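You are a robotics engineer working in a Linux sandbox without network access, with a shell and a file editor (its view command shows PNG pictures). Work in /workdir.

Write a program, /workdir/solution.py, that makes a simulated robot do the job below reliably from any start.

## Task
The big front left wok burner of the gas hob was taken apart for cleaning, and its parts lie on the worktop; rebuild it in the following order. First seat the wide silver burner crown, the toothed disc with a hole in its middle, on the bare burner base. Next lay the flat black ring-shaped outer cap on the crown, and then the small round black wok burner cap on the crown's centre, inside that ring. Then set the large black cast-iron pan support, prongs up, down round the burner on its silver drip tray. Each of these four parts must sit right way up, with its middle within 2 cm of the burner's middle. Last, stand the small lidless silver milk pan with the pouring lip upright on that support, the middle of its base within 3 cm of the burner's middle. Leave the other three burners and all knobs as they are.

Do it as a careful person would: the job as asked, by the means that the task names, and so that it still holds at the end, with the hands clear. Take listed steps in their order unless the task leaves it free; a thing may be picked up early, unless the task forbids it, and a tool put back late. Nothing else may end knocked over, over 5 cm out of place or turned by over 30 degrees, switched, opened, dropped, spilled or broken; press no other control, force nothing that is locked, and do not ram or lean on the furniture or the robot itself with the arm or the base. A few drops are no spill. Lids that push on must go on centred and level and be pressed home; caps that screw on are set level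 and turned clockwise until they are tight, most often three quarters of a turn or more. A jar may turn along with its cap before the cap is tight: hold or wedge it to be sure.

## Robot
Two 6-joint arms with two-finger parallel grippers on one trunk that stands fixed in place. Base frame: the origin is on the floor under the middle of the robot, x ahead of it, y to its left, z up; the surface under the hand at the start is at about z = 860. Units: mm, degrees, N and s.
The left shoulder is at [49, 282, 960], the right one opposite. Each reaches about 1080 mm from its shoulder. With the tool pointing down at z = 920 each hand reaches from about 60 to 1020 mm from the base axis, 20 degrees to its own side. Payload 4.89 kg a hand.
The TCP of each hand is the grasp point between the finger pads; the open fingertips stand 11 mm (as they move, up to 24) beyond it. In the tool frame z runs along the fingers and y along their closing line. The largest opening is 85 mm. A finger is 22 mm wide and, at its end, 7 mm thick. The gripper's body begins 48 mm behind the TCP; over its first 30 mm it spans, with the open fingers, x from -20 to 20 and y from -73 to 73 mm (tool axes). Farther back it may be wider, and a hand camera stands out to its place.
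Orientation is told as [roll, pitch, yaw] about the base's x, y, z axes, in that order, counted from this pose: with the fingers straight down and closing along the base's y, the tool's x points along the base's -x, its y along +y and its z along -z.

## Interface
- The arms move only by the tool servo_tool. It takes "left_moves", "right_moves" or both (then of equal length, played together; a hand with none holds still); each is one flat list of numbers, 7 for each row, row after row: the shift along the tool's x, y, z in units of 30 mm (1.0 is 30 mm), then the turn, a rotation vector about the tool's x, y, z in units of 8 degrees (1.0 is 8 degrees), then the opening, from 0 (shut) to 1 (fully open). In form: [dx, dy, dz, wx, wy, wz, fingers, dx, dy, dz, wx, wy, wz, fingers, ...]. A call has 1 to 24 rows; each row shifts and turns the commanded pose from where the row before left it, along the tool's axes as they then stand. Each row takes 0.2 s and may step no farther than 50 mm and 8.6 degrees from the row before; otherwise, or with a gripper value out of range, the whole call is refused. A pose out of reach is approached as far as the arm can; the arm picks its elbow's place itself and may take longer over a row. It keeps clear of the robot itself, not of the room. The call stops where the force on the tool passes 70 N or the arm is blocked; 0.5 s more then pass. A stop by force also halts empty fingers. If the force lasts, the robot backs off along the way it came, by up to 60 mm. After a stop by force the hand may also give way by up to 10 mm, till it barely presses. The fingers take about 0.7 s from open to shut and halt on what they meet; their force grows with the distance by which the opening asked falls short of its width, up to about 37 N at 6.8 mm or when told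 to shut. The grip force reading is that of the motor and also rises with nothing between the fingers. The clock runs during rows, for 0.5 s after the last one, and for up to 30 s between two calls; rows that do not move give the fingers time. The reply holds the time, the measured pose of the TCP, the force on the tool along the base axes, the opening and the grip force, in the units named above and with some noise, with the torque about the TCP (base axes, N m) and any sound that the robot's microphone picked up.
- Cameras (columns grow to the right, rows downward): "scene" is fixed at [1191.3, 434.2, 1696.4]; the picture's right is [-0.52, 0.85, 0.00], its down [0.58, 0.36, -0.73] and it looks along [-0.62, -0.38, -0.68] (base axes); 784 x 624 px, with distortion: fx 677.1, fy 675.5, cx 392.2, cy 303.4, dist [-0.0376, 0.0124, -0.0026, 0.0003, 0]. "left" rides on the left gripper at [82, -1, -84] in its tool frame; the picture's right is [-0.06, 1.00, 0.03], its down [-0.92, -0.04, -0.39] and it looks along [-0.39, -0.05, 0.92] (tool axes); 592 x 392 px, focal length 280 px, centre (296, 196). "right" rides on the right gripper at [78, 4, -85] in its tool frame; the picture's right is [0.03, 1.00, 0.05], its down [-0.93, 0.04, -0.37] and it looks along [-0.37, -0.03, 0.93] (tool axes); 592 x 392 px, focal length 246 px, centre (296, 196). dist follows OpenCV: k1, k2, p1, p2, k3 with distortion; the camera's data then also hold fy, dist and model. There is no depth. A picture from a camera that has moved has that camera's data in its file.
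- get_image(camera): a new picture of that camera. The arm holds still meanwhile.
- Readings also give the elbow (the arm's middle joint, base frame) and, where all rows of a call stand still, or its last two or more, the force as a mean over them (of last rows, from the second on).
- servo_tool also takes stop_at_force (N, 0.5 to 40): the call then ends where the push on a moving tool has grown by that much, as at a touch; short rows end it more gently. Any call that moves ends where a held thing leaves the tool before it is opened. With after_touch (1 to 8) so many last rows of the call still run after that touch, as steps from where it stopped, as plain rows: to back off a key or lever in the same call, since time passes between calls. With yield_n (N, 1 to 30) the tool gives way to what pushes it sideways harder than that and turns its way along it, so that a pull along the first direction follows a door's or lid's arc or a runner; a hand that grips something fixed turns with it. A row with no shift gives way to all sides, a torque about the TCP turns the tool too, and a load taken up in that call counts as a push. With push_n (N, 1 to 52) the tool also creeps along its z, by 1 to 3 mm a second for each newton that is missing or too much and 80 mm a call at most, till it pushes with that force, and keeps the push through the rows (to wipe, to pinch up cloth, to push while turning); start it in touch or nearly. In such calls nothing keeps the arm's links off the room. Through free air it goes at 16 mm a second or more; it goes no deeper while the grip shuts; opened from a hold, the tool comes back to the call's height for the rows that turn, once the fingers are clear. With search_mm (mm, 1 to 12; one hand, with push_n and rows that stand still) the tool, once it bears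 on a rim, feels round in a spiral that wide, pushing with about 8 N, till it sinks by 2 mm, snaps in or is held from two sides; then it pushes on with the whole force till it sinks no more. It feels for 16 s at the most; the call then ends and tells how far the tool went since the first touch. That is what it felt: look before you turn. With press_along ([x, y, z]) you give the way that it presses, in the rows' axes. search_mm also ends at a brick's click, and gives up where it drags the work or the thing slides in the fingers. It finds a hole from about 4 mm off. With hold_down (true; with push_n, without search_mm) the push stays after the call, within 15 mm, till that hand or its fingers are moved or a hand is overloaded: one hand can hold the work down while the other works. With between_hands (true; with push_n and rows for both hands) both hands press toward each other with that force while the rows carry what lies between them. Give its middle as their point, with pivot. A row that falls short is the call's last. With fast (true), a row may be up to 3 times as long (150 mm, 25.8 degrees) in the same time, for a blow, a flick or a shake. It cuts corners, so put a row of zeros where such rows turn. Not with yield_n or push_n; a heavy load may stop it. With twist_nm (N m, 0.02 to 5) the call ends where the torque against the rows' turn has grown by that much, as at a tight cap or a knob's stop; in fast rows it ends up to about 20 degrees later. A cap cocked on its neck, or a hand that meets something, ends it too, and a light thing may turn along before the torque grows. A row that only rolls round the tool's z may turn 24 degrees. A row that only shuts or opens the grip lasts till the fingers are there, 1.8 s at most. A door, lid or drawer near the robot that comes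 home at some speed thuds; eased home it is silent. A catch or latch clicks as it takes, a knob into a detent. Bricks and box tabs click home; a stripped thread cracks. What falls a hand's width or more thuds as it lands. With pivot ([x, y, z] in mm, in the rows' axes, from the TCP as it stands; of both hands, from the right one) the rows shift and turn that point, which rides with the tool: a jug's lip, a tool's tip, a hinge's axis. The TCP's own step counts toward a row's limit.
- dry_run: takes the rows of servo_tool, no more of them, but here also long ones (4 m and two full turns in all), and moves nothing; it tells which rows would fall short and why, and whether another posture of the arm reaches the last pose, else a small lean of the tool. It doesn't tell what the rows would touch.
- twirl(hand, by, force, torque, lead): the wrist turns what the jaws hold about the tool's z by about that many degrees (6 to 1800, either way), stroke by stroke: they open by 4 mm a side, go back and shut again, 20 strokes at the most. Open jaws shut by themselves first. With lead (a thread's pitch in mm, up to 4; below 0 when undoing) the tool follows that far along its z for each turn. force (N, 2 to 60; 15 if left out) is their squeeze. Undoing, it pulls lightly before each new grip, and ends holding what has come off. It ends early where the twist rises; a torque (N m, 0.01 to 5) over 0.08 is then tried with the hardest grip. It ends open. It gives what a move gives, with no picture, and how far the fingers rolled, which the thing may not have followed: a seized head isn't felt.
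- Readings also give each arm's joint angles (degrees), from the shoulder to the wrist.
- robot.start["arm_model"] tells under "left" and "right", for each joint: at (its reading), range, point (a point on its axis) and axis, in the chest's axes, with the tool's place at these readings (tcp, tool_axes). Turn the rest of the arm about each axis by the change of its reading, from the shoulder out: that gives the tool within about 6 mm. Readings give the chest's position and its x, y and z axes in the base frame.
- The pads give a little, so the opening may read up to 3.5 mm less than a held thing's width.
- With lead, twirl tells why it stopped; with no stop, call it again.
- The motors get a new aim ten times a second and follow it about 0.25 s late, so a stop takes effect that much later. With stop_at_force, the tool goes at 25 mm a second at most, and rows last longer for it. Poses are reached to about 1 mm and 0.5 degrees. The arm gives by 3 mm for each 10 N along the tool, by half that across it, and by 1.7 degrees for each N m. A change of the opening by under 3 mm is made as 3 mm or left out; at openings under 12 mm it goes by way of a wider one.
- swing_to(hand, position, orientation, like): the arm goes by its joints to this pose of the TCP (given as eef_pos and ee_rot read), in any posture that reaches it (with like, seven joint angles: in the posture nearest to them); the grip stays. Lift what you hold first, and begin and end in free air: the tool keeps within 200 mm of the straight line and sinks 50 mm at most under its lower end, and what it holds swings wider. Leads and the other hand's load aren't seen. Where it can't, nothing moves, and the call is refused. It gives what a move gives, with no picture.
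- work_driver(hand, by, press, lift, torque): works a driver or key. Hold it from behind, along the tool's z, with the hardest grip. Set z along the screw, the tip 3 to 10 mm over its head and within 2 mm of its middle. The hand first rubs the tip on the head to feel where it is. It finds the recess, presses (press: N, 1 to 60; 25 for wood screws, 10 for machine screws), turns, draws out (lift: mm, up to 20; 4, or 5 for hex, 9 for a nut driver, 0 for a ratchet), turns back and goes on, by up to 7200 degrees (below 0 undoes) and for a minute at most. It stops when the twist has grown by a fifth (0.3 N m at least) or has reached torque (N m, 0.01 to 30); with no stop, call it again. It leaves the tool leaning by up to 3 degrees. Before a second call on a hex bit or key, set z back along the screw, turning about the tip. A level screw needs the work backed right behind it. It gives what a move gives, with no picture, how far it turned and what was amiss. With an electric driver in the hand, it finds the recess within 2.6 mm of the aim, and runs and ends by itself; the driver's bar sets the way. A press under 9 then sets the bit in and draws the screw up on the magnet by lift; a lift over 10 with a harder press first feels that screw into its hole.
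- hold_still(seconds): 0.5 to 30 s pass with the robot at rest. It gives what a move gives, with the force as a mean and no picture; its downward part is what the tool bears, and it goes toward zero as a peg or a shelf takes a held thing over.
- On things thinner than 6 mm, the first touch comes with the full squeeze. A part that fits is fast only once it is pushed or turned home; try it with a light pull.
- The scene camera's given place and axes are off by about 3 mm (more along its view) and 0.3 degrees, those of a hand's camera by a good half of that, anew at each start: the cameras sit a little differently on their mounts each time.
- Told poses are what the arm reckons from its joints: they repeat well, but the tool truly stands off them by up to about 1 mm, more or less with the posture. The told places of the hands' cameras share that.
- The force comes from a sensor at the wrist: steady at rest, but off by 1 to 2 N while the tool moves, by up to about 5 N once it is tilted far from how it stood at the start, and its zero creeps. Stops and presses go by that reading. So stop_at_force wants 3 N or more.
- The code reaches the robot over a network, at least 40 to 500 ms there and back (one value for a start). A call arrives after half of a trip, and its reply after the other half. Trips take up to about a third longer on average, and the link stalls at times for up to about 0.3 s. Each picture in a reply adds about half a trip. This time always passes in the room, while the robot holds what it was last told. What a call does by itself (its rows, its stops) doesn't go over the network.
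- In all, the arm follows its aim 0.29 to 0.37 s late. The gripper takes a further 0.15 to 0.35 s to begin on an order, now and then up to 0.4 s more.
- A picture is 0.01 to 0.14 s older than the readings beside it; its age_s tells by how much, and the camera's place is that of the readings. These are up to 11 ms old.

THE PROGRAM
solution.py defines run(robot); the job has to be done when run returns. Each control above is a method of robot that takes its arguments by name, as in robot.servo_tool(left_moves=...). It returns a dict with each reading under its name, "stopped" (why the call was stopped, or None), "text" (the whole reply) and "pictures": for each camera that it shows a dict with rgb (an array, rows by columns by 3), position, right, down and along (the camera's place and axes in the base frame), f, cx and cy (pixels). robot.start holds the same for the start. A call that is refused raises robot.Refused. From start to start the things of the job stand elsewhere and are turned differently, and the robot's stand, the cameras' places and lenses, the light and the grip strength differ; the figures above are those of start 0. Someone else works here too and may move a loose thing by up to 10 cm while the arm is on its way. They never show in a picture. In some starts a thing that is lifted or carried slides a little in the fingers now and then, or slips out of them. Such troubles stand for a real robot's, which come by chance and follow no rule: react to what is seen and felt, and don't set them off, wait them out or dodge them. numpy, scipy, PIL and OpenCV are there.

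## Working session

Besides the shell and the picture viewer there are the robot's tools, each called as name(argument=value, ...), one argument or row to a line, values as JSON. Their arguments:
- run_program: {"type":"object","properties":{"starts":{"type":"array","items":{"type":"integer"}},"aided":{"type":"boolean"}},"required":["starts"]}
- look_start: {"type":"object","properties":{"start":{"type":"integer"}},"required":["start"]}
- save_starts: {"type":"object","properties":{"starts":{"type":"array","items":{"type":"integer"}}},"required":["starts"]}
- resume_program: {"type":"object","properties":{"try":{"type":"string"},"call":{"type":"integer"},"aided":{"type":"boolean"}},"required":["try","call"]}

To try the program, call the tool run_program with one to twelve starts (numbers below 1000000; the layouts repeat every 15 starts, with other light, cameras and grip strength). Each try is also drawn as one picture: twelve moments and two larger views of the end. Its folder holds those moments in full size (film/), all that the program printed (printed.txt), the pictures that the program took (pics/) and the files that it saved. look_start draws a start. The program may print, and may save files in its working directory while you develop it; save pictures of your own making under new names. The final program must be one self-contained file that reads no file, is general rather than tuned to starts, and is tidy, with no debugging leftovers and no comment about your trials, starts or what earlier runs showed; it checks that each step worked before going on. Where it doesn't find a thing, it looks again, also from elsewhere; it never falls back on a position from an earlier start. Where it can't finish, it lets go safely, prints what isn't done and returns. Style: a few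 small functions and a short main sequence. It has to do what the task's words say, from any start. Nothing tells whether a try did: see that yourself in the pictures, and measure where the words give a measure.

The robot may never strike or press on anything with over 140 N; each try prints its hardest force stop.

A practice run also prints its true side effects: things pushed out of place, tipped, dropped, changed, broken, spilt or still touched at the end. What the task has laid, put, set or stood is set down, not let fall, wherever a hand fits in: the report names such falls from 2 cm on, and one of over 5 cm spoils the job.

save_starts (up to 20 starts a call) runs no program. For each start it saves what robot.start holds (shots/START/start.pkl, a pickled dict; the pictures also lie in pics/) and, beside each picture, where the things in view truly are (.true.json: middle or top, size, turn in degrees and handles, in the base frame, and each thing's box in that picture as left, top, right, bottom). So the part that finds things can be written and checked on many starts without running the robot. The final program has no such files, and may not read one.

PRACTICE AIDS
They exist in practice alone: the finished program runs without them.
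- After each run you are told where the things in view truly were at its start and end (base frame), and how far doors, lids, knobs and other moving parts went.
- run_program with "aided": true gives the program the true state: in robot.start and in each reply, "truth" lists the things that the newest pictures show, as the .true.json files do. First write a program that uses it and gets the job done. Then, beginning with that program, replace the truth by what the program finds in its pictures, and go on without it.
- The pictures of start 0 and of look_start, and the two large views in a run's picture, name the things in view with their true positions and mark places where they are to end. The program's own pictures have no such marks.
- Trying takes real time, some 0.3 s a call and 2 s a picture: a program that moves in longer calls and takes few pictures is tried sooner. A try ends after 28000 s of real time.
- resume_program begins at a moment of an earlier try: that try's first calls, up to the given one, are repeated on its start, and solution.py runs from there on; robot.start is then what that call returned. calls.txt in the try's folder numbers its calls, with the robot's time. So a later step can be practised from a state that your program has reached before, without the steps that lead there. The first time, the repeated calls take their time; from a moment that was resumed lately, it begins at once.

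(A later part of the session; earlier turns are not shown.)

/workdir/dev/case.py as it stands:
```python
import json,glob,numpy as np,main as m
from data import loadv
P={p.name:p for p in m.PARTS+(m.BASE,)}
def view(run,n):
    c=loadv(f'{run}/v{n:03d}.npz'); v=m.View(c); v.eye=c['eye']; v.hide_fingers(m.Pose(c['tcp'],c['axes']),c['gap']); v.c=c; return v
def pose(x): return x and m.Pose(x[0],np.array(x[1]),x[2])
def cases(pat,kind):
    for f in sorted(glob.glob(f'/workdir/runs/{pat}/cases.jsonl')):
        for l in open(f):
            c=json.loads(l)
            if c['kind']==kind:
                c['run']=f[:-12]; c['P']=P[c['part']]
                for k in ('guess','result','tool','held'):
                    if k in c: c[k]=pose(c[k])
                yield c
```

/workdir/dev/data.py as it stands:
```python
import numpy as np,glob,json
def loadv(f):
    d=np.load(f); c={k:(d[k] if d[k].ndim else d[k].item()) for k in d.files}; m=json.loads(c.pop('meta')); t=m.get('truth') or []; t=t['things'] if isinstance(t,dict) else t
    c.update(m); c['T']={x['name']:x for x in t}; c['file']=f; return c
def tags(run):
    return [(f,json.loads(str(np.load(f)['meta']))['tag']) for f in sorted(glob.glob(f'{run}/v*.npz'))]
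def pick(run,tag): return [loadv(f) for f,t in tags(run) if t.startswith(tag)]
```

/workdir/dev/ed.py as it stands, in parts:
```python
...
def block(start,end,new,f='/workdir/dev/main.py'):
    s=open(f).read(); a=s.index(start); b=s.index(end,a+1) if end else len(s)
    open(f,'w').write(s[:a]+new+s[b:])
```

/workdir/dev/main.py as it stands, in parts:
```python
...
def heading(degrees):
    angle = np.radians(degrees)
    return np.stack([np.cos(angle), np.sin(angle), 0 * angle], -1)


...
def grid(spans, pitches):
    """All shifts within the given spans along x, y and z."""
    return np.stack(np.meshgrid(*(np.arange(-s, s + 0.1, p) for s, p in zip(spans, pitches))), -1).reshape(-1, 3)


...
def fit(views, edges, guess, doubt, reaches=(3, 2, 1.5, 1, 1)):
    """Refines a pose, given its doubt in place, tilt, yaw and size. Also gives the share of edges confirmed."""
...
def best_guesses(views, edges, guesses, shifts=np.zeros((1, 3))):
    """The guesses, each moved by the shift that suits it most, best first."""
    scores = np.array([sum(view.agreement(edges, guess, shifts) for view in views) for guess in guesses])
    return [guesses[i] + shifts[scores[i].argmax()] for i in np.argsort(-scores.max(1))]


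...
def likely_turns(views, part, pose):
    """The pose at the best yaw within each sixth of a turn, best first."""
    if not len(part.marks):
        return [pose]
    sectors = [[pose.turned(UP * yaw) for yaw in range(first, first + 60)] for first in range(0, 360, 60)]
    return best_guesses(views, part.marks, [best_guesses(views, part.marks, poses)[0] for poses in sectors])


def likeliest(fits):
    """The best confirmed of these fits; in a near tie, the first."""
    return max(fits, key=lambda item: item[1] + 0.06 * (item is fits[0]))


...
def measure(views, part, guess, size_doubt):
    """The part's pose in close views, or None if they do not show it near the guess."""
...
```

```bash
cd /workdir/dev && sed -n 520,800p main.py; cat t11.py; cat mk.sh
```

```text
    hand: Hand
    last_hand: Hand  # the one that sets the part down
    start: Pose  # the part, turned so that its x points to where it is gripped
    goal: Pose
    grip: Pose  # the tool in that frame


# ---------------------------------------------------------------- the job

class Job:
    STATIONS = ((530, -470), (530, -170), (800, -140), (530, 460), (840, 340), (840, 100), (530, 150))

    def __init__(self, robot):
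        self.hands = [Hand(robot, "left"), Hand(robot, "right")]
        self.worktop = 860.0
        self.views, self.sighted = [], {}  # the last survey
        self.placed = {}
        self.origins = {}  # where each part lay, and so left room on the worktop
        self.bumps = []  # where a finger met something on its way to a part
        self.moves_left = 30

    def use(self, hand):
        """Gets the other hand out of this one's way."""
        for other in self.hands:
            if other is not hand:
                other.park()
        return hand

    def hand_near(self, point):
        return self.use(min(self.hands, key=lambda hand: across(point - hand.base)))

    def survey(self, shift):
        points = [np.array([x, y, self.worktop]) + shift for x, y in self.STATIONS]
        self.views, self.sighted = [self.hand_near(point).look_at(point, 440) for point in points], {}

    def is_loose(self, pose):
        """False for places inside the hob and for those of the like parts of the other burners."""
        x, y, z = pose.point - self.placed[BASE].point
        return not (x > -110 and y < 150 and z < -30) and not (x > -40 and z > -2 and np.hypot(x, y) > 160)

    def candidates(self, part):
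        """The distinct places where the last survey shows the part, likeliest first."""
        if part not in self.sighted:
            places = self.sighted[part] = []
            for pose in sightings(self.views, part, self.worktop + np.array((42, 98) if part is BASE else (0, 84))):
                if (part is BASE or self.is_loose(pose)) and all(across(pose.point - p.point) > 25 for p in places):
                    places.append(pose)
        return self.sighted[part]

    def inspect(self, part, guess, size_doubt=0):
        """Measures the part in two close views; None if it is not near the guess."""
        hand = self.hand_near(guess.point)
        distance = max(2.3 * part.radius + part.height, self.worktop + 240 - guess.point[2])
        views = [hand.look_at(guess.point, distance, aside * distance) for aside in (-0.23, 0.23)]
        pose = measure(views, part, guess, size_doubt=size_doubt)
        if pose and part in (RING, CAP, SUPPORT) and across(pose.point - self.seat(part).point) < 8:
            self.review(views)
        return pose if pose and (part is BASE or self.is_loose(pose)) else None

    def review(self, views):
        """Follows the crown, which shifts in its play when touched. Once the ring is on, that shows it best."""
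        if RING in self.placed:
            before = self.placed[RING]
            after = self.placed[RING] = measure(views, RING, before, size_doubt=0) or before
        else:
            before = self.placed[CROWN]
            after = fit(views, CROWN.edges, before, (2, 0.5, 3, 0))[0]
        self.placed[CROWN] += (after.point - before.point) * [1, 1, 0]

    def find(self, part):
        """Surveys afresh, and from elsewhere, until the part is confirmed from close by."""
        for attempt in range(5):
            if attempt or not self.views:
                self.survey(heading(140 * attempt) * 15 * attempt)
            guesses = self.candidates(part)[:2 + attempt]
            if attempt == 1 and part is not BASE:  # a survey misses what leans on the burner
                guesses += [Pose(self.placed[BASE].point + heading(side) * 55 + UP * 5) for side in range(0, 360, 45)]
            for guess in guesses:
                pose = self.inspect(part, guess, size_doubt=2)
                if pose:
                    return pose
        raise Unfinished(f"the {part.name} was not found")

    def find_burner(self):
        self.placed[BASE] = self.find(BASE)
        self.worktop = self.placed[BASE].point[2] - BURNER_HEIGHT

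    def seat(self, part):
        """Where the part belongs: centred on the part that locates it."""
        under = self.placed[{RING: CROWN, CAP: CROWN, PAN: SUPPORT}.get(part, BASE)]
        level = self.placed.get(CROWN, self.placed[BASE])
        return Pose([*under.point[:2], level.point[2] + part.seat * level.size])

    def is_seated(self, part, pose):
        """Whether the part lies level on its seat and has not tipped the ring under it."""
        off = pose.point - self.seat(part).point
        rise = abs(off[2]) + part.radius * np.radians(pose.tilt)
        return across(off) < part.play and rise < part.rise and self.placed.get(RING, pose).tilt < 4

    def obstacles(self, part):
        loose = [(pose.point + UP * other.height, other.radius) for other in PARTS
                 if other is not part and other not in self.placed for pose in self.candidates(other)[:1]]
        lugs = self.placed[CROWN](heading(np.arange(0, 360, 90)) * 33 + UP * 28) if CROWN in self.placed else []
        hob = (self.placed[BASE].point + [3000 - HOB_FRONT, 0, -12], 3000)
        return [hob] + loose + [(lug, 3) for lug in lugs] + [(bump, 10) for bump in self.bumps]

    def hover(self, goal):
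        """The pose above a goal at which a carried part clears all that is on the burner."""
        return goal + UP * max(20, self.worktop + BURNER_HEIGHT + 44 - goal.point[2])

    def plan(self, part, start, goal):
        """The easiest way to take the part from start to goal, or None. Upside down, it has to change hands."""
        obstacles, grip, best = self.obstacles(part), part.grip, (np.inf, None)
        pairs = zip(self.hands, self.hands)
        if start.tilt > 90:
            start, pairs = grip.overturned(start), zip(self.hands, self.hands[::-1])
        if part.radius * np.radians(start.tilt) < 2:  # too little to tell from level
            start = Pose(start.point, turn(UP * bearing(start.axes[:, 0])), start.size)
        starts = [start.turned(UP * side) for side in grip.sides]
        goals = [Pose(goal.point, turn(UP * side), start.size) for side in range(0, 360, 10)]
        for (hand, last), twist, lean in itertools.product(pairs, grip.twists, grip.leans):
            tool = grip.tool(twist, lean, start.size)
            takes = [hand.strain(pose @ tool + UP * 30) + 3 * crowding(pose @ tool, grip, obstacles)
                     - 2 * grip.radius * pose.axes[2, 0] for pose in starts]
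            puts = [last.strain(self.hover(pose) @ tool) + 3 * crowding(pose @ tool, grip, obstacles) for pose in goals]
            cost = min(takes) + min(puts) + 1.5 * abs(lean) + 30 * (last is not self.hands[0])
            if cost < best[0]:
                best = cost, Plan(hand, last, starts[np.argmin(takes)], goals[np.argmin(puts)], tool)
        return best[1]

    def take(self, part, plan):
        """Grips the part if it still lies where it was measured. Gives its pose in the hand, or None."""
        hand, grasp = self.use(plan.hand), plan.start @ plan.grip
        hand.opening = FULLY_OPEN
        hand.go(hand.drawn_in(grasp + UP * 115))
        hand.go(hand.drawn_in(grasp + UP * 75))
        pose, share = fit([hand.look()], part.edges, plan.start, (3, 0.5, 0.5, 0))
        if share < 0.45 or np.linalg.norm(pose.point - plan.start.point) > 3.5:
            return None
        if not hand.pinch(part, grasp + (pose.point - plan.start.point) * [1, 1, 0]):
            outer_finger = plan.start.axes[:, 0] * part.grip.opening / 2
            self.bumps.append(hand.pose([0, 0, finger_length(part.grip.opening)]) + outer_finger)
            return None
        return measure_held(hand.look(), part, hand.pose, plan.grip.inverse() @ Pose(size=plan.start.size))

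    def carry(self, plan):
        """Lifts the part and brings it over its goal, crossing the hob's front edge clear of the knobs."""
        hand, over = plan.hand, self.hover(plan.goal)
        lifted = plan.start + UP * max(35, over.point[2] + 12 - plan.start.point[2])
        route = [(hand.pose + UP * 20, 6), (lifted @ plan.grip, 20)]
        near, far = sorted((lifted.point, over.point), key=lambda point: point[0])
        ahead, aside, _ = far - near
        if ahead > 200 and abs(aside) > 100:
            corner = [far[0] - min(ahead, 260), far[1] - 80 * np.sign(aside), lifted.point[2]]
            route.append((Pose(corner, over.axes) @ plan.grip, 30))
        return all(hand.go(hand.drawn_in(pose), step) for pose, step in route + [(over @ plan.grip, 25)])

    def set_down(self, part, plan, held):
        """Centres the part by eye and lowers it by touch. While it stops short, it tries nearby, then the best spot."""
        hand, shortfalls = plan.hand, []
        lowest = (plan.goal @ plan.grip).point[2] + part.rest
        shifts = [UP * 0] * 2 + [heading(side) * part.play * 0.4 for side in (0, 120, 240, 60, 180, 300)]
        for attempt in range(len(shifts) + 1):
            if attempt:
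                hand.go(hand.pose + UP * 10, step=5)
            held = measure_held(hand.look(), part, hand.pose, held) or held
            tool = (plan.goal + shifts[attempt if attempt < len(shifts) else np.argmin(shortfalls)]) @ held.inverse()
            tool += UP * max(0, lowest - tool.point[2])
            hand.lower(tool, part.touch)
            shortfalls.append(hand.pose.point[2] - tool.point[2])
            if not hand.holds(part) or shortfalls[-1] < part.slack:
                return

    def move(self, part, plan):
        """Carries out the plan. Gives the part's pose afterwards, or None if it has to be searched for."""
        hand, held = plan.hand, self.take(part, plan)
        if held and hand is not plan.last_hand and hand_over(part, hand, plan.last_hand, plan.grip):
            hand = self.use(plan.last_hand)
            plan = Plan(hand, hand, plan.goal, plan.goal, plan.grip)
        if held and hand is plan.last_hand and self.carry(plan):
            self.set_down(part, plan, held)
        elif held and hand.holds(part):
            hand.lower(plan.start @ plan.grip, part.touch)
        hand.withdraw(self.worktop + 150)
        pose = self.inspect(part, min(plan.start, plan.goal, key=lambda end: across(end.point - hand.pose.point)))
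        if not pose:
            self.survey(0)
        return pose

    def spare_places(self, part, pose):
        """Places on the worktop, away from this pose, that are free and wide enough for the part."""
        return [place for other, place in reversed(self.origins.items()) if other.radius >= part.radius
                and (other is part or other in self.placed) and across(place.point - pose.point) > 100]

    def install(self, part):
        """Brings the part to its seat, by way of a spare place if no hand reaches both ends.

        If it fell onto the burner or will not sit, it is laid aside while what it rests on is checked.
        """
        pose, doubt = part in self.placed and self.inspect(part, self.placed.pop(part)), 0
        while not self.is_seated(part, pose := pose or self.find(part)):
            self.origins.setdefault(part, pose)
            off = across(pose.point - self.seat(part).point)
            if off < part.radius + 100:
                doubt += 1 if off < 8 else 3
            elif doubt >= 3:
                doubt = 0
                self.find_burner() if part is CROWN else self.install(PARTS[PARTS.index(part) - 1])
            goals = self.spare_places(part, pose)
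            goals.insert(0 if doubt < 3 else len(goals), self.seat(part))
            plan = next(filter(None, (self.plan(part, pose, goal) for goal in goals)), None)
            if not plan or not self.moves_left:
                raise Unfinished(f"the {part.name} " + ("could not be seated" if plan else "is out of reach"))
            self.moves_left -= 1
            pose = self.move(part, plan)
        self.placed[part], self.bumps = pose, []


def run(robot):
    job = Job(robot)
    try:
        job.find_burner()
        for part in PARTS:
            job.install(part)
    except Unfinished as trouble:
        print(f"Stopped: {trouble}. Not in place:", ", ".join(part.name for part in PARTS if part not in job.placed))
    for hand in job.hands:
        hand.park()
from case import *; import sys,collections
np.set_printoptions(precision=1,suppress=True,linewidth=200)
TN={m.CROWN:('wok burner crown',14.2),m.RING:('ring-shaped outer burner cap',2.1),m.CAP:('wok burner cap',4.5),m.SUPPORT:('large pan support',27.8)}
D=collections.defaultdict(list)
for c in cases(sys.argv[1],'measure'):
    P=c['P']
    if P.name not in sys.argv[2:] or not c['result'] or '/024' in c['run']: continue
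    vs=[view(c['run'],k) for k in c['views']]; t=vs[1].c['T'].get(TN[P][0])
    if not t: continue
    r=m.measure(vs,P,c['guess'],c.get('size_doubt',0)); o=c['result']
    if not r or (r.tilt>90)!=(t['tilt']>90): print('lost',c['run'][-11:],c['views'],r and r.tilt); continue
    if t['tilt']>90: continue
    z=t['centre'][2]-TN[P][1]
    row=[t['tilt'],o.tilt,r.tilt,o.point[2]-z,r.point[2]-z,m.across(o.point-t['centre']),m.across(r.point-t['centre'])]
    D[P.name,bool(z>900),t['tilt']>0].append(row)
for k in sorted(D):
    a=np.array(D[k]); print(k,len(a),a.mean(0),a.std(0),abs(a).max(0)) if not k[2] else print(k,'\n',a.T[:5])
#!/bin/sh
cd /workdir && cat dev/main.py dev/dbg.py > solution.py && python -c "import solution"
```

```bash
cd /workdir/dev && cat case.py && cat ed.py && cat > t12.py <<'E'
from case import *; import sys,collections
np.set_printoptions(precision=1,suppress=True,linewidth=200)
TN={m.CROWN:('wok burner crown',14.2),m.RING:('ring-shaped outer burner cap',2.1),m.CAP:('wok burner cap',4.5),m.SUPPORT:('large pan support',27.8)}
for c in cases(sys.argv[1],'measure'):
    P=c['P']
    if P.name not in sys.argv[2:] or not c['result'] or '/024' in c['run']: continue
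    vs=[view(c['run'],k) for k in c['views']]; t=vs[1].c['T'].get(TN[P][0])
    if not t or t['centre'][2]>900 or t['tilt']>90: continue
    r=m.measure(vs,P,c['guess'],c.get('size_doubt',0)); o=c['result']
    z=t['centre'][2]-TN[P][1]
    if not r or abs(r.point[2]-z)>3: print(c['run'],c['views'],c.get('size_doubt'),'guess',c['guess'].point,c['guess'].tilt,'old',o.point,o.size,'new',r and (r.point,r.size,r.tilt),t['centre'],z)
E
time python t12.py '0[12]*' 'centre cap'
```

```text
import json,glob,numpy as np,main as m
from data import loadv
P={p.name:p for p in m.PARTS+(m.BASE,)}
def view(run,n):
    c=loadv(f'{run}/v{n:03d}.npz'); v=m.View(c); v.eye=c['eye']; v.hide_fingers(m.Pose(c['tcp'],c['axes']),c['gap']); v.c=c; return v
def pose(x): return x and m.Pose(x[0],np.array(x[1]),x[2])
def cases(pat,kind):
    for f in sorted(glob.glob(f'/workdir/runs/{pat}/cases.jsonl')):
        for l in open(f):
            c=json.loads(l)
            if c['kind']==kind:
                c['run']=f[:-12]; c['P']=P[c['part']]
                for k in ('guess','result','tool','held'):
                    if k in c: c[k]=pose(c[k])
                yield c
def sub(*pairs,f='/workdir/dev/main.py'):
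    s=open(f).read()
    for a,b in zip(pairs[::2],pairs[1::2]):
        assert s.count(a)==1,(s.count(a),a)
        s=s.replace(a,b)
    open(f,'w').write(s)
def block(start,end,new,f='/workdir/dev/main.py'):
    s=open(f).read(); a=s.index(start); b=s.index(end,a+1) if end else len(s)
    open(f,'w').write(s[:a]+new+s[b:])
/workdir/runs/026_start1 [137, 138] 2 guess [929.6 495.7 896. ] 1.1703185572577082 old [936.6 499.2 882.9] 1.01941282589495 new (array([931.6, 498.7, 892.2]), np.float64(1.0426305040336195), np.float64(1.9936491353996306)) [937.0, 499.0, 887.0] 882.5
real	0m21.087s
user	0m20.641s
sys	0m0.348s
```

```bash
cd /workdir/dev && diff main_v4.py main.py; cat dbg.py; cat dig.py
```

```text
16a17
> SQUEEZE = 12  # how far under a part's width the fingers are told to shut
334a336
>     near = best_guesses(views, part.rims, [guess], grid((6, 6, 0), (1, 1, 1)))[0]
336,338c338,341
<     for pose in [guess] + best_guesses(views, part.rims[::3], [guess] + leaning, grid((24, 24, 20), (2, 2, 4)))[:3]:
<         pose = fit(views, part.edges, pose, (10, 10, 0, size_doubt))[0]
<         fits.append(likeliest([fit(views, part.edges, turned, (10, 10, 2, size_doubt), (1.5, 1, 1))
---
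>     for pose in [near] + best_guesses(views, part.rims[::3], [guess] + leaning, grid((24, 24, 20), (2, 2, 4)))[:3]:
>         tilt_doubt = 1 if pose is near else 10
>         pose = fit(views, part.edges, pose, (10, tilt_doubt, 0, size_doubt))[0]
>         fits.append(likeliest([fit(views, part.edges, turned, (10, tilt_doubt, 2, size_doubt), (1.5, 1, 1))
375a379,381
>     def squeezes(self):
>         return self.read("finger_gap") > self.opening + 4
> 
377c383
<         return self.opening == 0 and abs(self.read("finger_gap") - part.grip.width) < 6
---
>         return self.squeezes() and abs(self.read("finger_gap") - part.grip.width) < 6
438c444
<             self.set_fingers(0)
---
>             self.set_fingers(grip.width - SQUEEZE)
449c455
<         if self.opening == 0:
---
>         if self.squeezes():
504c510
<         taker.set_fingers(0)
---
>         taker.set_fingers(part.grip.width - SQUEEZE)


# ======== development wrapper
import json as _json, time as _time
np.set_printoptions(precision=1, suppress=True, linewidth=200)
_S = dict(n=0, truth={}, t=0)
_TN = {'crown':('wok burner crown',14.2),'ring cap':('ring-shaped outer burner cap',2.1),'centre cap':('wok burner cap',4.5),'pan support':('large pan support',27.8),'milk pan':('milk pan',49.2),'burner base':('wok burner base',0)}
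def _log(*a):
    with open('log.txt', 'a') as f: print('%5.0f' % _S['t'], *a, file=f)
def _p(p): return None if p is None else '%s tilt %.1f yaw %.0f size %.3f' % (p.point, p.tilt, bearing(p.axes[:, 0]), p.size)
def _true(part):
    t = _S['truth'].get(_TN[part.name][0])
    if not t: return ''
    c = np.array(t.get('centre', t.get('top'))) - UP * _TN[part.name][1]
    if part is PAN: c += -heading(t['yaw']) * 76 + heading(t['yaw'] + 90) * 3
    return '| TRUE %s tilt %s yaw %s' % (c, t.get('tilt'), t.get('yaw'))
class _R:
    def __init__(s, r): s.r = r
    def __getattr__(s, k): return getattr(s.r, k)
    def swing_to(s, **k):
        try: return s.r.swing_to(**k)
        except s.r.Refused as e: _log('     refused', e); raise
    def get_image(s, camera):
        r = s.r.get_image(camera=camera); _S['pic'] = r['pictures'][camera]
        t = r.get('truth') or []; t = t['things'] if isinstance(t, dict) else t
        _S['truth'] = {x['name']: x for x in t}; return r
def _wrap(owner, name, after):
    f = globals()[name] if owner is None else getattr(owner, name)
    def g(*a, **k):
        _S['fits'] = [] if name.startswith('measure') else _S.get('fits', [])
        r = f(*a, **k); after(r, *a, **k); return r
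    if owner is None: globals()[name] = g
    else: setattr(owner, name, g)
def _look(v, h):
    _S['n'] += 1; v.n = _S['n']
    np.savez_compressed('v%03d.npz' % v.n, meta=_json.dumps(dict(tag='', side=h.side, truth=list(_S['truth'].values()), gap=float(h.read('finger_gap')))), tcp=h.pose.point, axes=h.pose.axes, eye=v.eye, **_S['pic'])
def _send(ok, h, rows, **k):
    _S['t'] = h.state['time_s']
    if 'like' in k: _log('     swing', h.side, ok, h.pose.point, h.read('joint angles'), 'gap', h.read('finger_gap'))
    if not ok: _log('     stop', (h.state['stopped'] or ' ' * 11 + 'REFUSED')[11:75], h.pose.point, 'F', h.read('ft_force'), 'gap', h.read('finger_gap'))
def _go(ok, h, goal, *a, **k):
    e = h.pose.point - goal.point
    if ok and np.linalg.norm(e) > 2.5: _log('     SHORT', e)
    if h.pose.tilt < 125: _log('     side', h.side, ok, e, turn_vector(h.pose.axes.T @ goal.axes), h.read('joint angles'), 'gap', h.read('finger_gap'), h.read('ft_force'))
    if k.get('step') == 1.2: _log('     slow end - aim', e, 'F', h.read('ft_force'))
def _rec(kind, **k):
    with open('cases.jsonl', 'a') as f: print(_json.dumps(dict(kind=kind, **{a: ([b.point.tolist(), b.axes.tolist(), b.size] if isinstance(b, Pose) else b) for a, b in k.items()})), file=f)
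_sh = lambda n: ' '.join('%.2f' % s for s in _S['fits'][-n:])
_wrap(Hand, 'look', _look); _wrap(Hand, 'send', _send); _wrap(Hand, 'go', _go)
def _fit(r, views, edges, guess, doubt, *a):
    _S['fits'].append(r[1])
    if doubt == (3, 0.5, 0.5, 0): _log('   pre v%d' % views[0].n, r[0].point - guess.point, '%.2f' % r[1])
_wrap(None, 'fit', _fit); _wrap(None, 'likeliest', lambda r, f: _S.update(share=r[1]))
_wrap(None, 'sightings', lambda r, v, part, h: (_log(' sighted v%d' % v[0].n, part.name, *[p.point.round() for p in r[:5]]), _rec('sight', views=[x.n for x in v], part=part.name, heights=list(h))))
_wrap(None, 'measure', lambda r, v, part, g, **k: (_log(' measure v%d' % v[0].n, part.name, _p(r), 'sh %.2f' % _S['share'], _true(part)), _rec('measure', views=[x.n for x in v], part=part.name, guess=g, result=r, **k)))
_wrap(None, 'measure_held', lambda r, v, part, tool, held: (_log('   held v%d' % v.n, _p(r and tool @ r), 'slid', r and r.point - held.point, r and turn_vector(r.axes @ held.axes.T), 'sh', _sh(4), _true(part)), _rec('held', views=[v.n], part=part.name, tool=tool, held=held, result=r)))
_wrap(Job, 'plan', lambda r, j, part, s, g: _log(' plan', part.name, r and (r.hand.side, 'sides %.0f %.0f lean %.0f twist %.0f' % (bearing(r.start.axes[:, 0]), bearing(r.goal.axes[:, 0]), 180 - r.grip.tilt, bearing(r.grip.axes[:, 1]) - 90)), 'goal', g.point))
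_wrap(Job, 'take', lambda r, j, part, p: _log('   take', bool(r), 'gap', p.hand.read('finger_gap'), 'N', p.hand.read('finger_force'), 'off', p.hand.pose.point - (p.start @ p.grip).point))
_wrap(Job, 'is_seated', lambda r, j, part, p: across(p.point - j.seat(part).point) < 40 and _log('SEATED' if r else 'NOT SEATED', part.name, p.point - j.seat(part).point, 'tilt %.1f' % p.tilt))
Part.__repr__ = lambda s: s.name
_run = run
def run(robot):
    _run(_R(robot)); print('end', _S['t'], 's,', _S['n'], 'pictures')
import sys,glob,re,numpy as np
num=lambda s:[float(x) for x in re.findall(r'-?\d+\.?\d*',s)]
for f in sorted(glob.glob(f'/workdir/runs/{sys.argv[1]}*/log.txt')):
    out=[]; holding=False
    for l in open(f):
        t=l[6:].strip()
        if t.startswith('measure'):
            sh=re.search(r'sh (\S+)',t)[1]
            if ' None ' in t.split('|')[0]: out.append('MISS(%s %s)'%(t.split()[1],sh))
            else:
                if float(sh)<0.65: out.append('low(%s %s)'%(t.split()[1],sh))
                b=re.findall(r'\[(.*?)\]',t)
                if len(b)>1:
                    e=np.subtract(num(b[0]),num(b[1]))
                    if abs(e).max()>(5 if 'milk' in t or 'PR' in out[-2:] else 2.5): out.append('err(%s %s)'%(t.split()[1],e.round(1)))
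        elif t.startswith('plan'): out.append('P'+('R' if 'right' in t else '' if 'left' in t else 'NONE')+('' if 'lean 0' in t or 'lean 38' in t or 'lean' not in t else 'l'+re.search(r'lean (\d+)',t)[1])); holding=False
        elif t.startswith('take'): holding='True' in t; holding or out.append('notake')
        elif t.startswith('pre'):
            v=num(t[t.index('['):])
            if v[3]<0.62 or np.linalg.norm(v[:3])>2.2: out.append('pre(%s %.1f %.2f)'%(t.split()[1],np.linalg.norm(v[:3]),v[3]))
        elif t.startswith('slow') and holding: out.append('%.1f'%(num(t[t.index('['):])[2]-6))
        elif t.startswith('held'):
            if 'None' in t.split('|')[0]: out.append('HELDMISS(%s)'%t.split()[1])
            else:
                b=re.findall(r'\[(.*?)\]',t)
                if np.linalg.norm(num(b[1]))>3 or np.linalg.norm(num(b[2]))>3: out.append('slid(%.0f,%.0f°)'%(np.linalg.norm(num(b[1])),np.linalg.norm(num(b[2]))))
                if len(b)>3:
                    e=np.subtract(num(b[0]),num(b[3]))
                    if abs(e).max()>(5 if 'milk' in t or 'PR' in out[-2:] else 2.5): out.append('herr(%s %s)'%(t.split()[1],e.round(1)))
        elif t.startswith('DROP'): out.append('DROP(%s)'%(t[t.index('['):].replace('  ',' ') if '[' in t else 'relay'))
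        elif 'passed its limit' in t: out.append('FORCE')
        elif 'left the tool' in t: out.append('SLIP')
        elif t.startswith('SEATED'): out.append(t.split()[1]+' |')
        elif t.startswith('NOT'): out.append('NOT('+t[t.index('['):]+')')
    print(f.split('/')[-2][4:],' '.join(out))
```

```bash
cd /workdir/dev && cp main.py main_v5.py && (time python t11.py '0[12]*' 'centre cap' 'ring cap' > /tmp/a1.txt) 2>&1 | grep real & cd /workdir/dev && sleep 3; python t11.py '0[12]*' 'crown' 'pan support' > /tmp/a2.txt; wait; cat /tmp/a1.txt /tmp/a2.txt
```

```text
real	2m13.961s
('centre cap', False, False) 60 [ 0.   0.7  0.5 -0.3 -0.1  0.9  1. ] [0.  0.6 0.4 0.5 1.3 0.4 0.7] [0.  3.3 2.  1.5 9.7 2.  5.4]
('centre cap', True, False) 48 [0.  1.  0.7 0.4 0.4 0.7 0.6] [0.  1.  0.5 0.9 0.7 0.4 0.4] [0.  6.  2.7 4.6 2.  1.5 1.5]
('centre cap', True, True) 
 [[ 5.   6.   5.   5.   3.   3.   6.   2.   2. ]
 [ 2.8  5.8  4.8  4.4  2.5  3.1  4.8  2.6  2.5]
 [ 4.1  5.5  4.8  4.4  2.2  3.1  4.7  2.6  1.9]
 [-0.9 -1.6 -0.9  0.5 -1.   0.7  0.9  0.1 -1.2]
 [-0.  -0.9 -0.9  0.5 -1.   0.7  1.   0.1 -1.3]]
('ring cap', False, False) 89 [ 0.   0.4  0.4 -0.2 -0.1  0.7  0.7] [0.  0.2 0.2 0.6 0.5 0.5 0.5] [0.  1.3 1.1 2.3 1.8 2.2 2.2]
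('ring cap', False, True) 
 [[ 3.   3.   3.   3.   4.   4.   4.   4.   4.   4.   4.   4.   4.   4.   4.   4.   4.   3.   3.   3.   3.   3. ]
 [ 2.3  2.1  2.1  1.9  3.5  3.6  3.6  3.5  4.1  3.9  3.8  3.   3.5  3.4  3.7  3.9  4.1  2.1  2.8  2.1  2.6  2.4]
 [ 2.4  2.1  2.1  1.9  3.1  3.5  3.6  3.5  3.9  3.9  3.9  3.1  3.5  3.3  3.7  3.9  4.1  2.   2.7  2.   2.6  2.3]
 [-0.3 -0.   0.   0.3  0.2  0.1 -0.   0.5  0.   0.2  0.1  0.4  1.   1.   0.5  0.3  0.2  0.9 -0.3  0.5 -0.5 -0.5]
 [-0.3 -0.1  0.   0.4  0.   0.1 -0.   0.5  0.   0.2  0.1  0.3  0.9  1.   0.5  0.3  0.2  0.9 -0.4  0.5 -0.4 -0.6]]
('ring cap', True, False) 54 [ 0.   0.3  0.3 -0.4 -0.3  0.7  0.7] [0.  0.2 0.2 0.5 0.5 0.3 0.3] [0.  1.  0.9 1.8 1.6 1.6 1.6]
('ring cap', True, True) 
 [[23.  23.   8.  23.  23.  23.  22.   8.   7.  23. ]
 [22.3 22.5  7.5 22.9 23.  23.1 21.8  7.3  7.2 22.7]
 [22.3 22.5  7.5 22.9 23.  23.1 21.8  7.3  7.2 22.7]
 [-1.1 -0.1 -0.5 -0.5 -0.3 -0.4  0.4 -0.7 -0.9  0.3]
 [-1.1 -0.1 -0.5 -0.5 -0.3 -0.4  0.4 -0.7 -0.9  0.3]]
('crown', False, False) 49 [ 0.   0.4  0.4 -0.3 -0.3  0.8  0.8] [0.  0.1 0.1 0.5 0.6 0.3 0.3] [0.  0.7 0.7 1.9 1.9 1.6 1.6]
('crown', False, True) 
 [[ 3.   3.   3. ]
 [ 3.1  3.3  2.8]
 [ 2.9  3.3  2.7]
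 [-0.4 -0.3 -0. ]
 [-0.5 -0.3 -0.1]]
('crown', True, False) 42 [ 0.   0.7  0.7  0.  -0.   0.7  0.7] [0.  0.5 0.5 0.6 0.5 0.5 0.4] [0.  2.  1.9 1.4 1.3 1.9 1.9]
('crown', True, True) 
 [[ 7.   6.   7. ]
 [ 6.9  7.1  6.8]
 [ 6.8  6.7  6.8]
 [-0.5 -1.   0.4]
 [-0.6 -1.1  0.4]]
('pan support', False, False) 45 [0.  0.3 0.3 0.1 0.1 0.7 0.7] [0.  0.1 0.1 0.5 0.5 0.4 0.4] [0.  0.6 0.6 1.2 1.2 2.1 2.1]
('pan support', False, True) 
 [[ 1.   2.   1. ]
 [ 1.2  2.   1.2]
 [ 1.3  1.9  1.2]
 [ 0.6 -1.1 -0.5]
 [ 0.6 -1.1 -0.5]]
('pan support', True, False) 30 [0.  0.3 0.2 0.3 0.3 0.8 0.8] [0.  0.1 0.1 0.5 0.5 0.4 0.4] [0.  0.5 0.5 1.4 1.4 1.7 1.6]
('pan support', True, True) 
 [[ 9.  12.  13.  13.  11.   2.  11.  11.  11. ]
 [ 9.7 12.1 12.3 13.2 10.8  2.  10.9 10.8 11. ]
 [ 9.7 12.1 12.3 13.3 10.8  1.9 10.9 10.8 11. ]
 [ 0.6  1.5  0.8  1.3  1.3  0.3  0.7  0.2  0.5]
 [ 0.6  1.5  0.8  1.3  1.3  0.2  0.7  0.2  0.5]]
```

```bash
cd /workdir/dev && python - <<'E'
from ed import *
block('def measure(views','    pose, share = likeliest(fits)\n    if part.underside','''def measure(views, part, guess, size_doubt):
    """The part's pose in close views, or None if they do not show it near the guess.

    Without a doubt in size, the guess is where the part was set down, and most likely nearly right.
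    """
    leaning = [guess.turned(heading(side) * tilt) for side in range(0, 360, 60) for tilt in (12, 24)]
    others = best_guesses(views, part.rims[::3], [guess] + leaning, grid((24, 24, 20), (2, 2, 4)))[:3]
    near = best_guesses(views, part.rims, [guess], grid((6, 6, 0), (1, 1, 1)))[0]
    fits = []
    for pose in [guess if size_doubt else near] + others:
        tilt_doubt = 1 if pose is near else 10
        pose = fit(views, part.edges, pose, (10, tilt_doubt, 0, size_doubt))[0]
        fits.append(likeliest([fit(views, part.edges, turned, (10, tilt_doubt, 2, size_doubt), (1.5, 1, 1))
                               for turned in likely_turns(views, part, pose)]))
''')
E
python t12.py '0[12]*' 'centre cap'; awk 'length>120{print FILENAME": "FNR}' main.py; sh mk.sh; python -m pyflakes main.py 2>&1 | head
```

```text
python3.13: No module named pyflakes
```

run_program(
  starts=[50,51,52,53],
  aided=true,
)

```text
start 50: the program ran to its end; ended at 504 s after 239 calls; force stops 0; side effects: none; picture: runs/027_start50/film.png
truly, at the start (base frame, mm): wok burner crown middle [541.0, 110.0, 882.0], turned -30.0 degrees; wok burner base top [877.0, 96.0, 937.0], turned -93.0 degrees; ring-shaped outer burner cap middle [565.0, -89.0, 869.0], turned 75.0 degrees; wok burner head top [541.0, 110.0, 887.0], turned -30.0 degrees; wok burner cap middle [592.0, -283.0, 872.0], turned -67.0 degrees; large pan support middle [537.0, 311.0, 895.0], turned 2.0 degrees; wok burner drip tray top [877.0, 96.0, 925.0], turned -93.0 degrees; milk pan middle [457.0, -500.0, 917.0], turned -111.0 degrees; wok burner top [537.0, 311.0, 923.0], turned 3.0 degrees; back right burner knob middle [773.0, -183.0, 946.0], turned to 0.0 degrees (shut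 0.0, open 180.0); small burner knob middle [770.0, -244.0, 946.0], turned to 0.0 degrees (shut 0.0, open 180.0); back left burner knob middle [776.0, -122.0, 946.0], turned to 0.0 degrees (shut 0.0, open 180.0); back right burner knob top middle [773.0, -183.0, 933.0], slid to -0.0 (shut 0.0, open 3.0); small burner knob top middle [770.0, -244.0, 933.0], slid to -0.0 (shut 0.0, open 3.0); back left burner knob top middle [776.0, -122.0, 933.0], slid to -0.0 (shut 0.0, open 3.0); wok burner knob middle [779.0, -61.0, 946.0], turned to 0.0 degrees (shut 0.0, open 180.0)
truly, at the end (base frame, mm): wok burner base top [877.0, 96.0, 937.0], turned -93.0 degrees; ring-shaped outer burner cap middle [879.0, 96.0, 957.0], turned 155.0 degrees; wok burner head top [879.0, 96.0, 957.0], turned 0.0 degrees; large pan support middle [880.0, 97.0, 953.0], turned 5.0 degrees; milk pan middle [863.0, 26.0, 1030.0], turned -101.0 degrees; wok burner top [880.0, 97.0, 981.0], turned 6.0 degrees; sponge middle [495.0, 621.0, 884.0]; measuring jug middle [455.0, -801.0, 940.0], turned -127.0 degrees
truly, parts that move: back right burner knob turns from 0 (shut) to 180 (open) degrees: 0 at the start, 0 to 0 on the way, 0 at the end; small burner knob turns from 0 (shut) to 180 (open) degrees: 0 at the start, 0 to 0 on the way, 0 at the end; back left burner knob turns from 0 (shut) to 180 (open) degrees: 0 at the start, 0 to 0 on the way, 0 at the end; back right burner knob top slides from 0 (shut) to 3 (open) mm: -0 at the start, -0 to -0 on the way, -0 at the end; small burner knob top slides from 0 (shut) to 3 (open) mm: -0 at the start, -0 to -0 on the way, -0 at the end; back left burner knob top slides from 0 (shut) to 3 (open) mm: -0 at the start, -0 to -0 on the way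, -0 at the end; wok burner knob turns from 0 (shut) to 180 (open) degrees: 0 at the start, 0 to 0 on the way, 0 at the end; wok burner knob top slides from 0 (shut) to 3 (open) mm: -0 at the start, -0 to -0 on the way, -0 at the end
end 504.1 s, 66 pictures

start 51: the program ran to its end; ended at 433 s after 198 calls; force stops 0; side effects: none; picture: runs/027_start51/film.png
truly, at the start (base frame, mm): wok burner crown middle [511.0, 187.0, 878.0], turned -76.0 degrees; wok burner base top [882.0, 271.0, 934.0], turned -85.0 degrees; ring-shaped outer burner cap middle [518.0, -19.0, 866.0], turned 172.0 degrees; wok burner head top [511.0, 187.0, 883.0], turned -76.0 degrees; wok burner cap middle [500.0, -150.0, 868.0], turned -53.0 degrees; large pan support middle [492.0, 485.0, 891.0], turned 90.0 degrees; wok burner drip tray top [882.0, 271.0, 922.0], turned -85.0 degrees; milk pan middle [658.0, -273.0, 913.0], turned -83.0 degrees; wok burner top [492.0, 485.0, 919.0], turned 91.0 degrees; back right burner knob middle [816.0, -20.0, 943.0], turned to 0.0 degrees (shut 0.0, open 180.0); small burner knob middle [821.0, -80.0, 943.0], turned to 0.0 degrees (shut 0.0, open 180.0); back right burner knob top middle [816.0, -20.0, 930.0], slid to -0.0 (shut 0.0, open 3.0); small burner knob top middle [821.0, -80.0, 930.0], slid to -0.0 (shut 0.0, open 3.0); back left burner knob middle [811.0, 41.0, 943.0], turned to 0.0 degrees (shut 0.0, open 180.0); back left burner knob top middle [811.0, 41.0, 930.0], slid to -0.0 (shut 0.0, open 3.0); battery middle [745.0, 520.0, 894.0], turned -106.0 degrees
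truly, at the end (base frame, mm): wok burner base top [882.0, 271.0, 934.0], turned -85.0 degrees; ring-shaped outer burner cap middle [883.0, 269.0, 953.0], turned -167.0 degrees; wok burner head top [883.0, 270.0, 953.0], turned -63.0 degrees; large pan support middle [884.0, 271.0, 949.0], turned 115.0 degrees; milk pan middle [843.0, 207.0, 1026.0], turned -120.0 degrees; wok burner top [884.0, 271.0, 977.0], turned 116.0 degrees; measuring jug middle [590.0, -764.0, 936.0], turned -27.0 degrees; sponge middle [470.0, 797.0, 880.0]
truly, parts that move: back right burner knob turns from 0 (shut) to 180 (open) degrees: 0 at the start, 0 to 0 on the way, 0 at the end; small burner knob turns from 0 (shut) to 180 (open) degrees: 0 at the start, 0 to 0 on the way, 0 at the end; back right burner knob top slides from 0 (shut) to 3 (open) mm: -0 at the start, -0 to -0 on the way, -0 at the end; small burner knob top slides from 0 (shut) to 3 (open) mm: -0 at the start, -0 to -0 on the way, -0 at the end; back left burner knob turns from 0 (shut) to 180 (open) degrees: 0 at the start, 0 to 0 on the way, 0 at the end; back left burner knob top slides from 0 (shut) to 3 (open) mm: -0 at the start, -0 to -0 on the way, -0 at the end; battery drawer slides from 0 (shut) to 82 (open) mm: 0 at the start, 0 to 0 on the way, 0 at the end; wok burner knob turns from 0 (shut) to 180 (open) degrees: 0 at the start, 0 to 0 on the way, 0 at the end
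end 433.2 s, 56 pictures

start 52: the program ran to its end; ended at 307 s after 163 calls; force stops 0; side effects: none; picture: runs/027_start52/film.png
truly, at the start (base frame, mm): wok burner crown middle [480.0, 138.0, 870.0], turned 126.0 degrees; wok burner base top [867.0, 244.0, 926.0], turned -85.0 degrees; ring-shaped outer burner cap middle [495.0, -23.0, 858.0], turned -68.0 degrees; wok burner head top [480.0, 138.0, 875.0], turned 126.0 degrees; wok burner cap middle [553.0, -149.0, 860.0], turned 149.0 degrees; large pan support middle [560.0, 404.0, 884.0], turned 164.0 degrees; wok burner drip tray top [867.0, 244.0, 914.0], turned -85.0 degrees; milk pan middle [654.0, -437.0, 905.0], turned -70.0 degrees; wok burner top [559.0, 404.0, 912.0], turned 165.0 degrees; battery drawer middle [780.0, 248.0, 872.0], slid to 0.0 (shut 0.0, open 82.0); wok burner knob middle [791.0, 74.0, 935.0], turned to 0.0 degrees (shut 0.0, open 180.0); wok burner knob top middle [791.0, 74.0, 922.0], slid to -0.0 (shut 0.0, open 3.0); battery middle [765.0, 428.0, 886.0], turned -128.0 degrees
truly, at the end (base frame, mm): wok burner crown middle [867.0, 244.0, 940.0], turned 143.0 degrees; wok burner base top [867.0, 244.0, 926.0], turned -85.0 degrees; ring-shaped outer burner cap middle [867.0, 244.0, 945.0], turned -28.0 degrees; wok burner head top [867.0, 244.0, 945.0], turned 143.0 degrees; large pan support middle [868.0, 244.0, 941.0], turned 145.0 degrees; milk pan middle [840.0, 175.0, 1018.0], turned -110.0 degrees; wok burner top [868.0, 244.0, 969.0], turned 146.0 degrees; sponge middle [497.0, 678.0, 872.0]; measuring jug middle [591.0, -749.0, 928.0], turned -119.0 degrees
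truly, parts that move: battery drawer slides from 0 (shut) to 82 (open) mm: 0 at the start, 0 to 0 on the way, 0 at the end; wok burner knob turns from 0 (shut) to 180 (open) degrees: 0 at the start, 0 to 0 on the way, 0 at the end; wok burner knob top slides from 0 (shut) to 3 (open) mm: -0 at the start, -0 to -0 on the way, -0 at the end; small burner knob turns from 0 (shut) to 180 (open) degrees: 0 at the start, 0 to 0 on the way, 0 at the end; small burner knob top slides from 0 (shut) to 3 (open) mm: -0 at the start, -0 to -0 on the way, -0 at the end; back right burner knob turns from 0 (shut) to 180 (open) degrees: 0 at the start, 0 to 0 on the way, 0 at the end; back right burner knob top slides from 0 (shut) to 3 (open) mm: -0 at the start, -0 to -0 on the way, -0 at the end; back left burner knob turns from 0 (shut) to 180 (open) degrees: 0 at the start, 0 to 0 on the way, 0 at the end
end 306.8 s, 44 pictures

start 53: the program ran to its end; ended at 298 s after 160 calls; force stops 0; side effects: none; picture: runs/027_start53/film.png
truly, at the start (base frame, mm): wok burner crown middle [464.0, 201.0, 874.0], turned 84.0 degrees; wok burner base top [884.0, 131.0, 930.0], turned -91.0 degrees; ring-shaped outer burner cap middle [616.0, 9.0, 862.0], turned 44.0 degrees; wok burner head top [464.0, 201.0, 880.0], turned 84.0 degrees; wok burner cap middle [654.0, -257.0, 865.0], turned 120.0 degrees; large pan support middle [547.0, 402.0, 888.0], turned 81.0 degrees; wok burner drip tray top [884.0, 131.0, 918.0], turned -91.0 degrees; milk pan middle [578.0, -489.0, 909.0], turned -74.0 degrees; wok burner top [547.0, 402.0, 915.0], turned 82.0 degrees; small burner knob middle [789.0, -213.0, 939.0], turned to 0.0 degrees (shut 0.0, open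 180.0); small burner knob top middle [789.0, -213.0, 926.0], slid to -0.0 (shut 0.0, open 3.0); back right burner knob middle [790.0, -152.0, 939.0], turned to 0.0 degrees (shut 0.0, open 180.0); back right burner knob top middle [790.0, -152.0, 926.0], slid to -0.0 (shut 0.0, open 3.0); back left burner knob middle [791.0, -91.0, 939.0], turned to 0.0 degrees (shut 0.0, open 180.0); back left burner knob top middle [791.0, -91.0, 926.0], slid to -0.0 (shut 0.0, open 3.0); wok burner knob middle [792.0, -30.0, 939.0], turned to 0.0 degrees (shut 0.0, open 180.0)
truly, at the end (base frame, mm): wok burner crown middle [883.0, 130.0, 944.0], turned 144.0 degrees; wok burner base top [884.0, 131.0, 930.0], turned -91.0 degrees; ring-shaped outer burner cap middle [884.0, 130.0, 950.0], turned -5.0 degrees; wok burner head top [883.0, 130.0, 950.0], turned 144.0 degrees; large pan support middle [884.0, 131.0, 946.0], turned 65.0 degrees; milk pan middle [866.0, 58.0, 1023.0], turned -100.0 degrees; wok burner top [884.0, 131.0, 973.0], turned 66.0 degrees; sponge middle [533.0, 598.0, 876.0]; measuring jug middle [488.0, -806.0, 933.0], turned -91.0 degrees
truly, parts that move: small burner knob turns from 0 (shut) to 180 (open) degrees: 0 at the start, 0 to 0 on the way, 0 at the end; small burner knob top slides from 0 (shut) to 3 (open) mm: -0 at the start, -0 to -0 on the way, -0 at the end; back right burner knob turns from 0 (shut) to 180 (open) degrees: 0 at the start, 0 to 0 on the way, 0 at the end; back right burner knob top slides from 0 (shut) to 3 (open) mm: -0 at the start, -0 to -0 on the way, -0 at the end; back left burner knob turns from 0 (shut) to 180 (open) degrees: 0 at the start, 0 to 0 on the way, 0 at the end; back left burner knob top slides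 from 0 (shut) to 3 (open) mm: -0 at the start, -0 to -0 on the way, -0 at the end; wok burner knob turns from 0 (shut) to 180 (open) degrees: 0 at the start, 0 to 0 on the way, 0 at the end; battery drawer slides from 0 (shut) to 82 (open) mm: 0 at the start, 0 to 0 on the way, 0 at the end
end 298.2 s, 44 pictures
```

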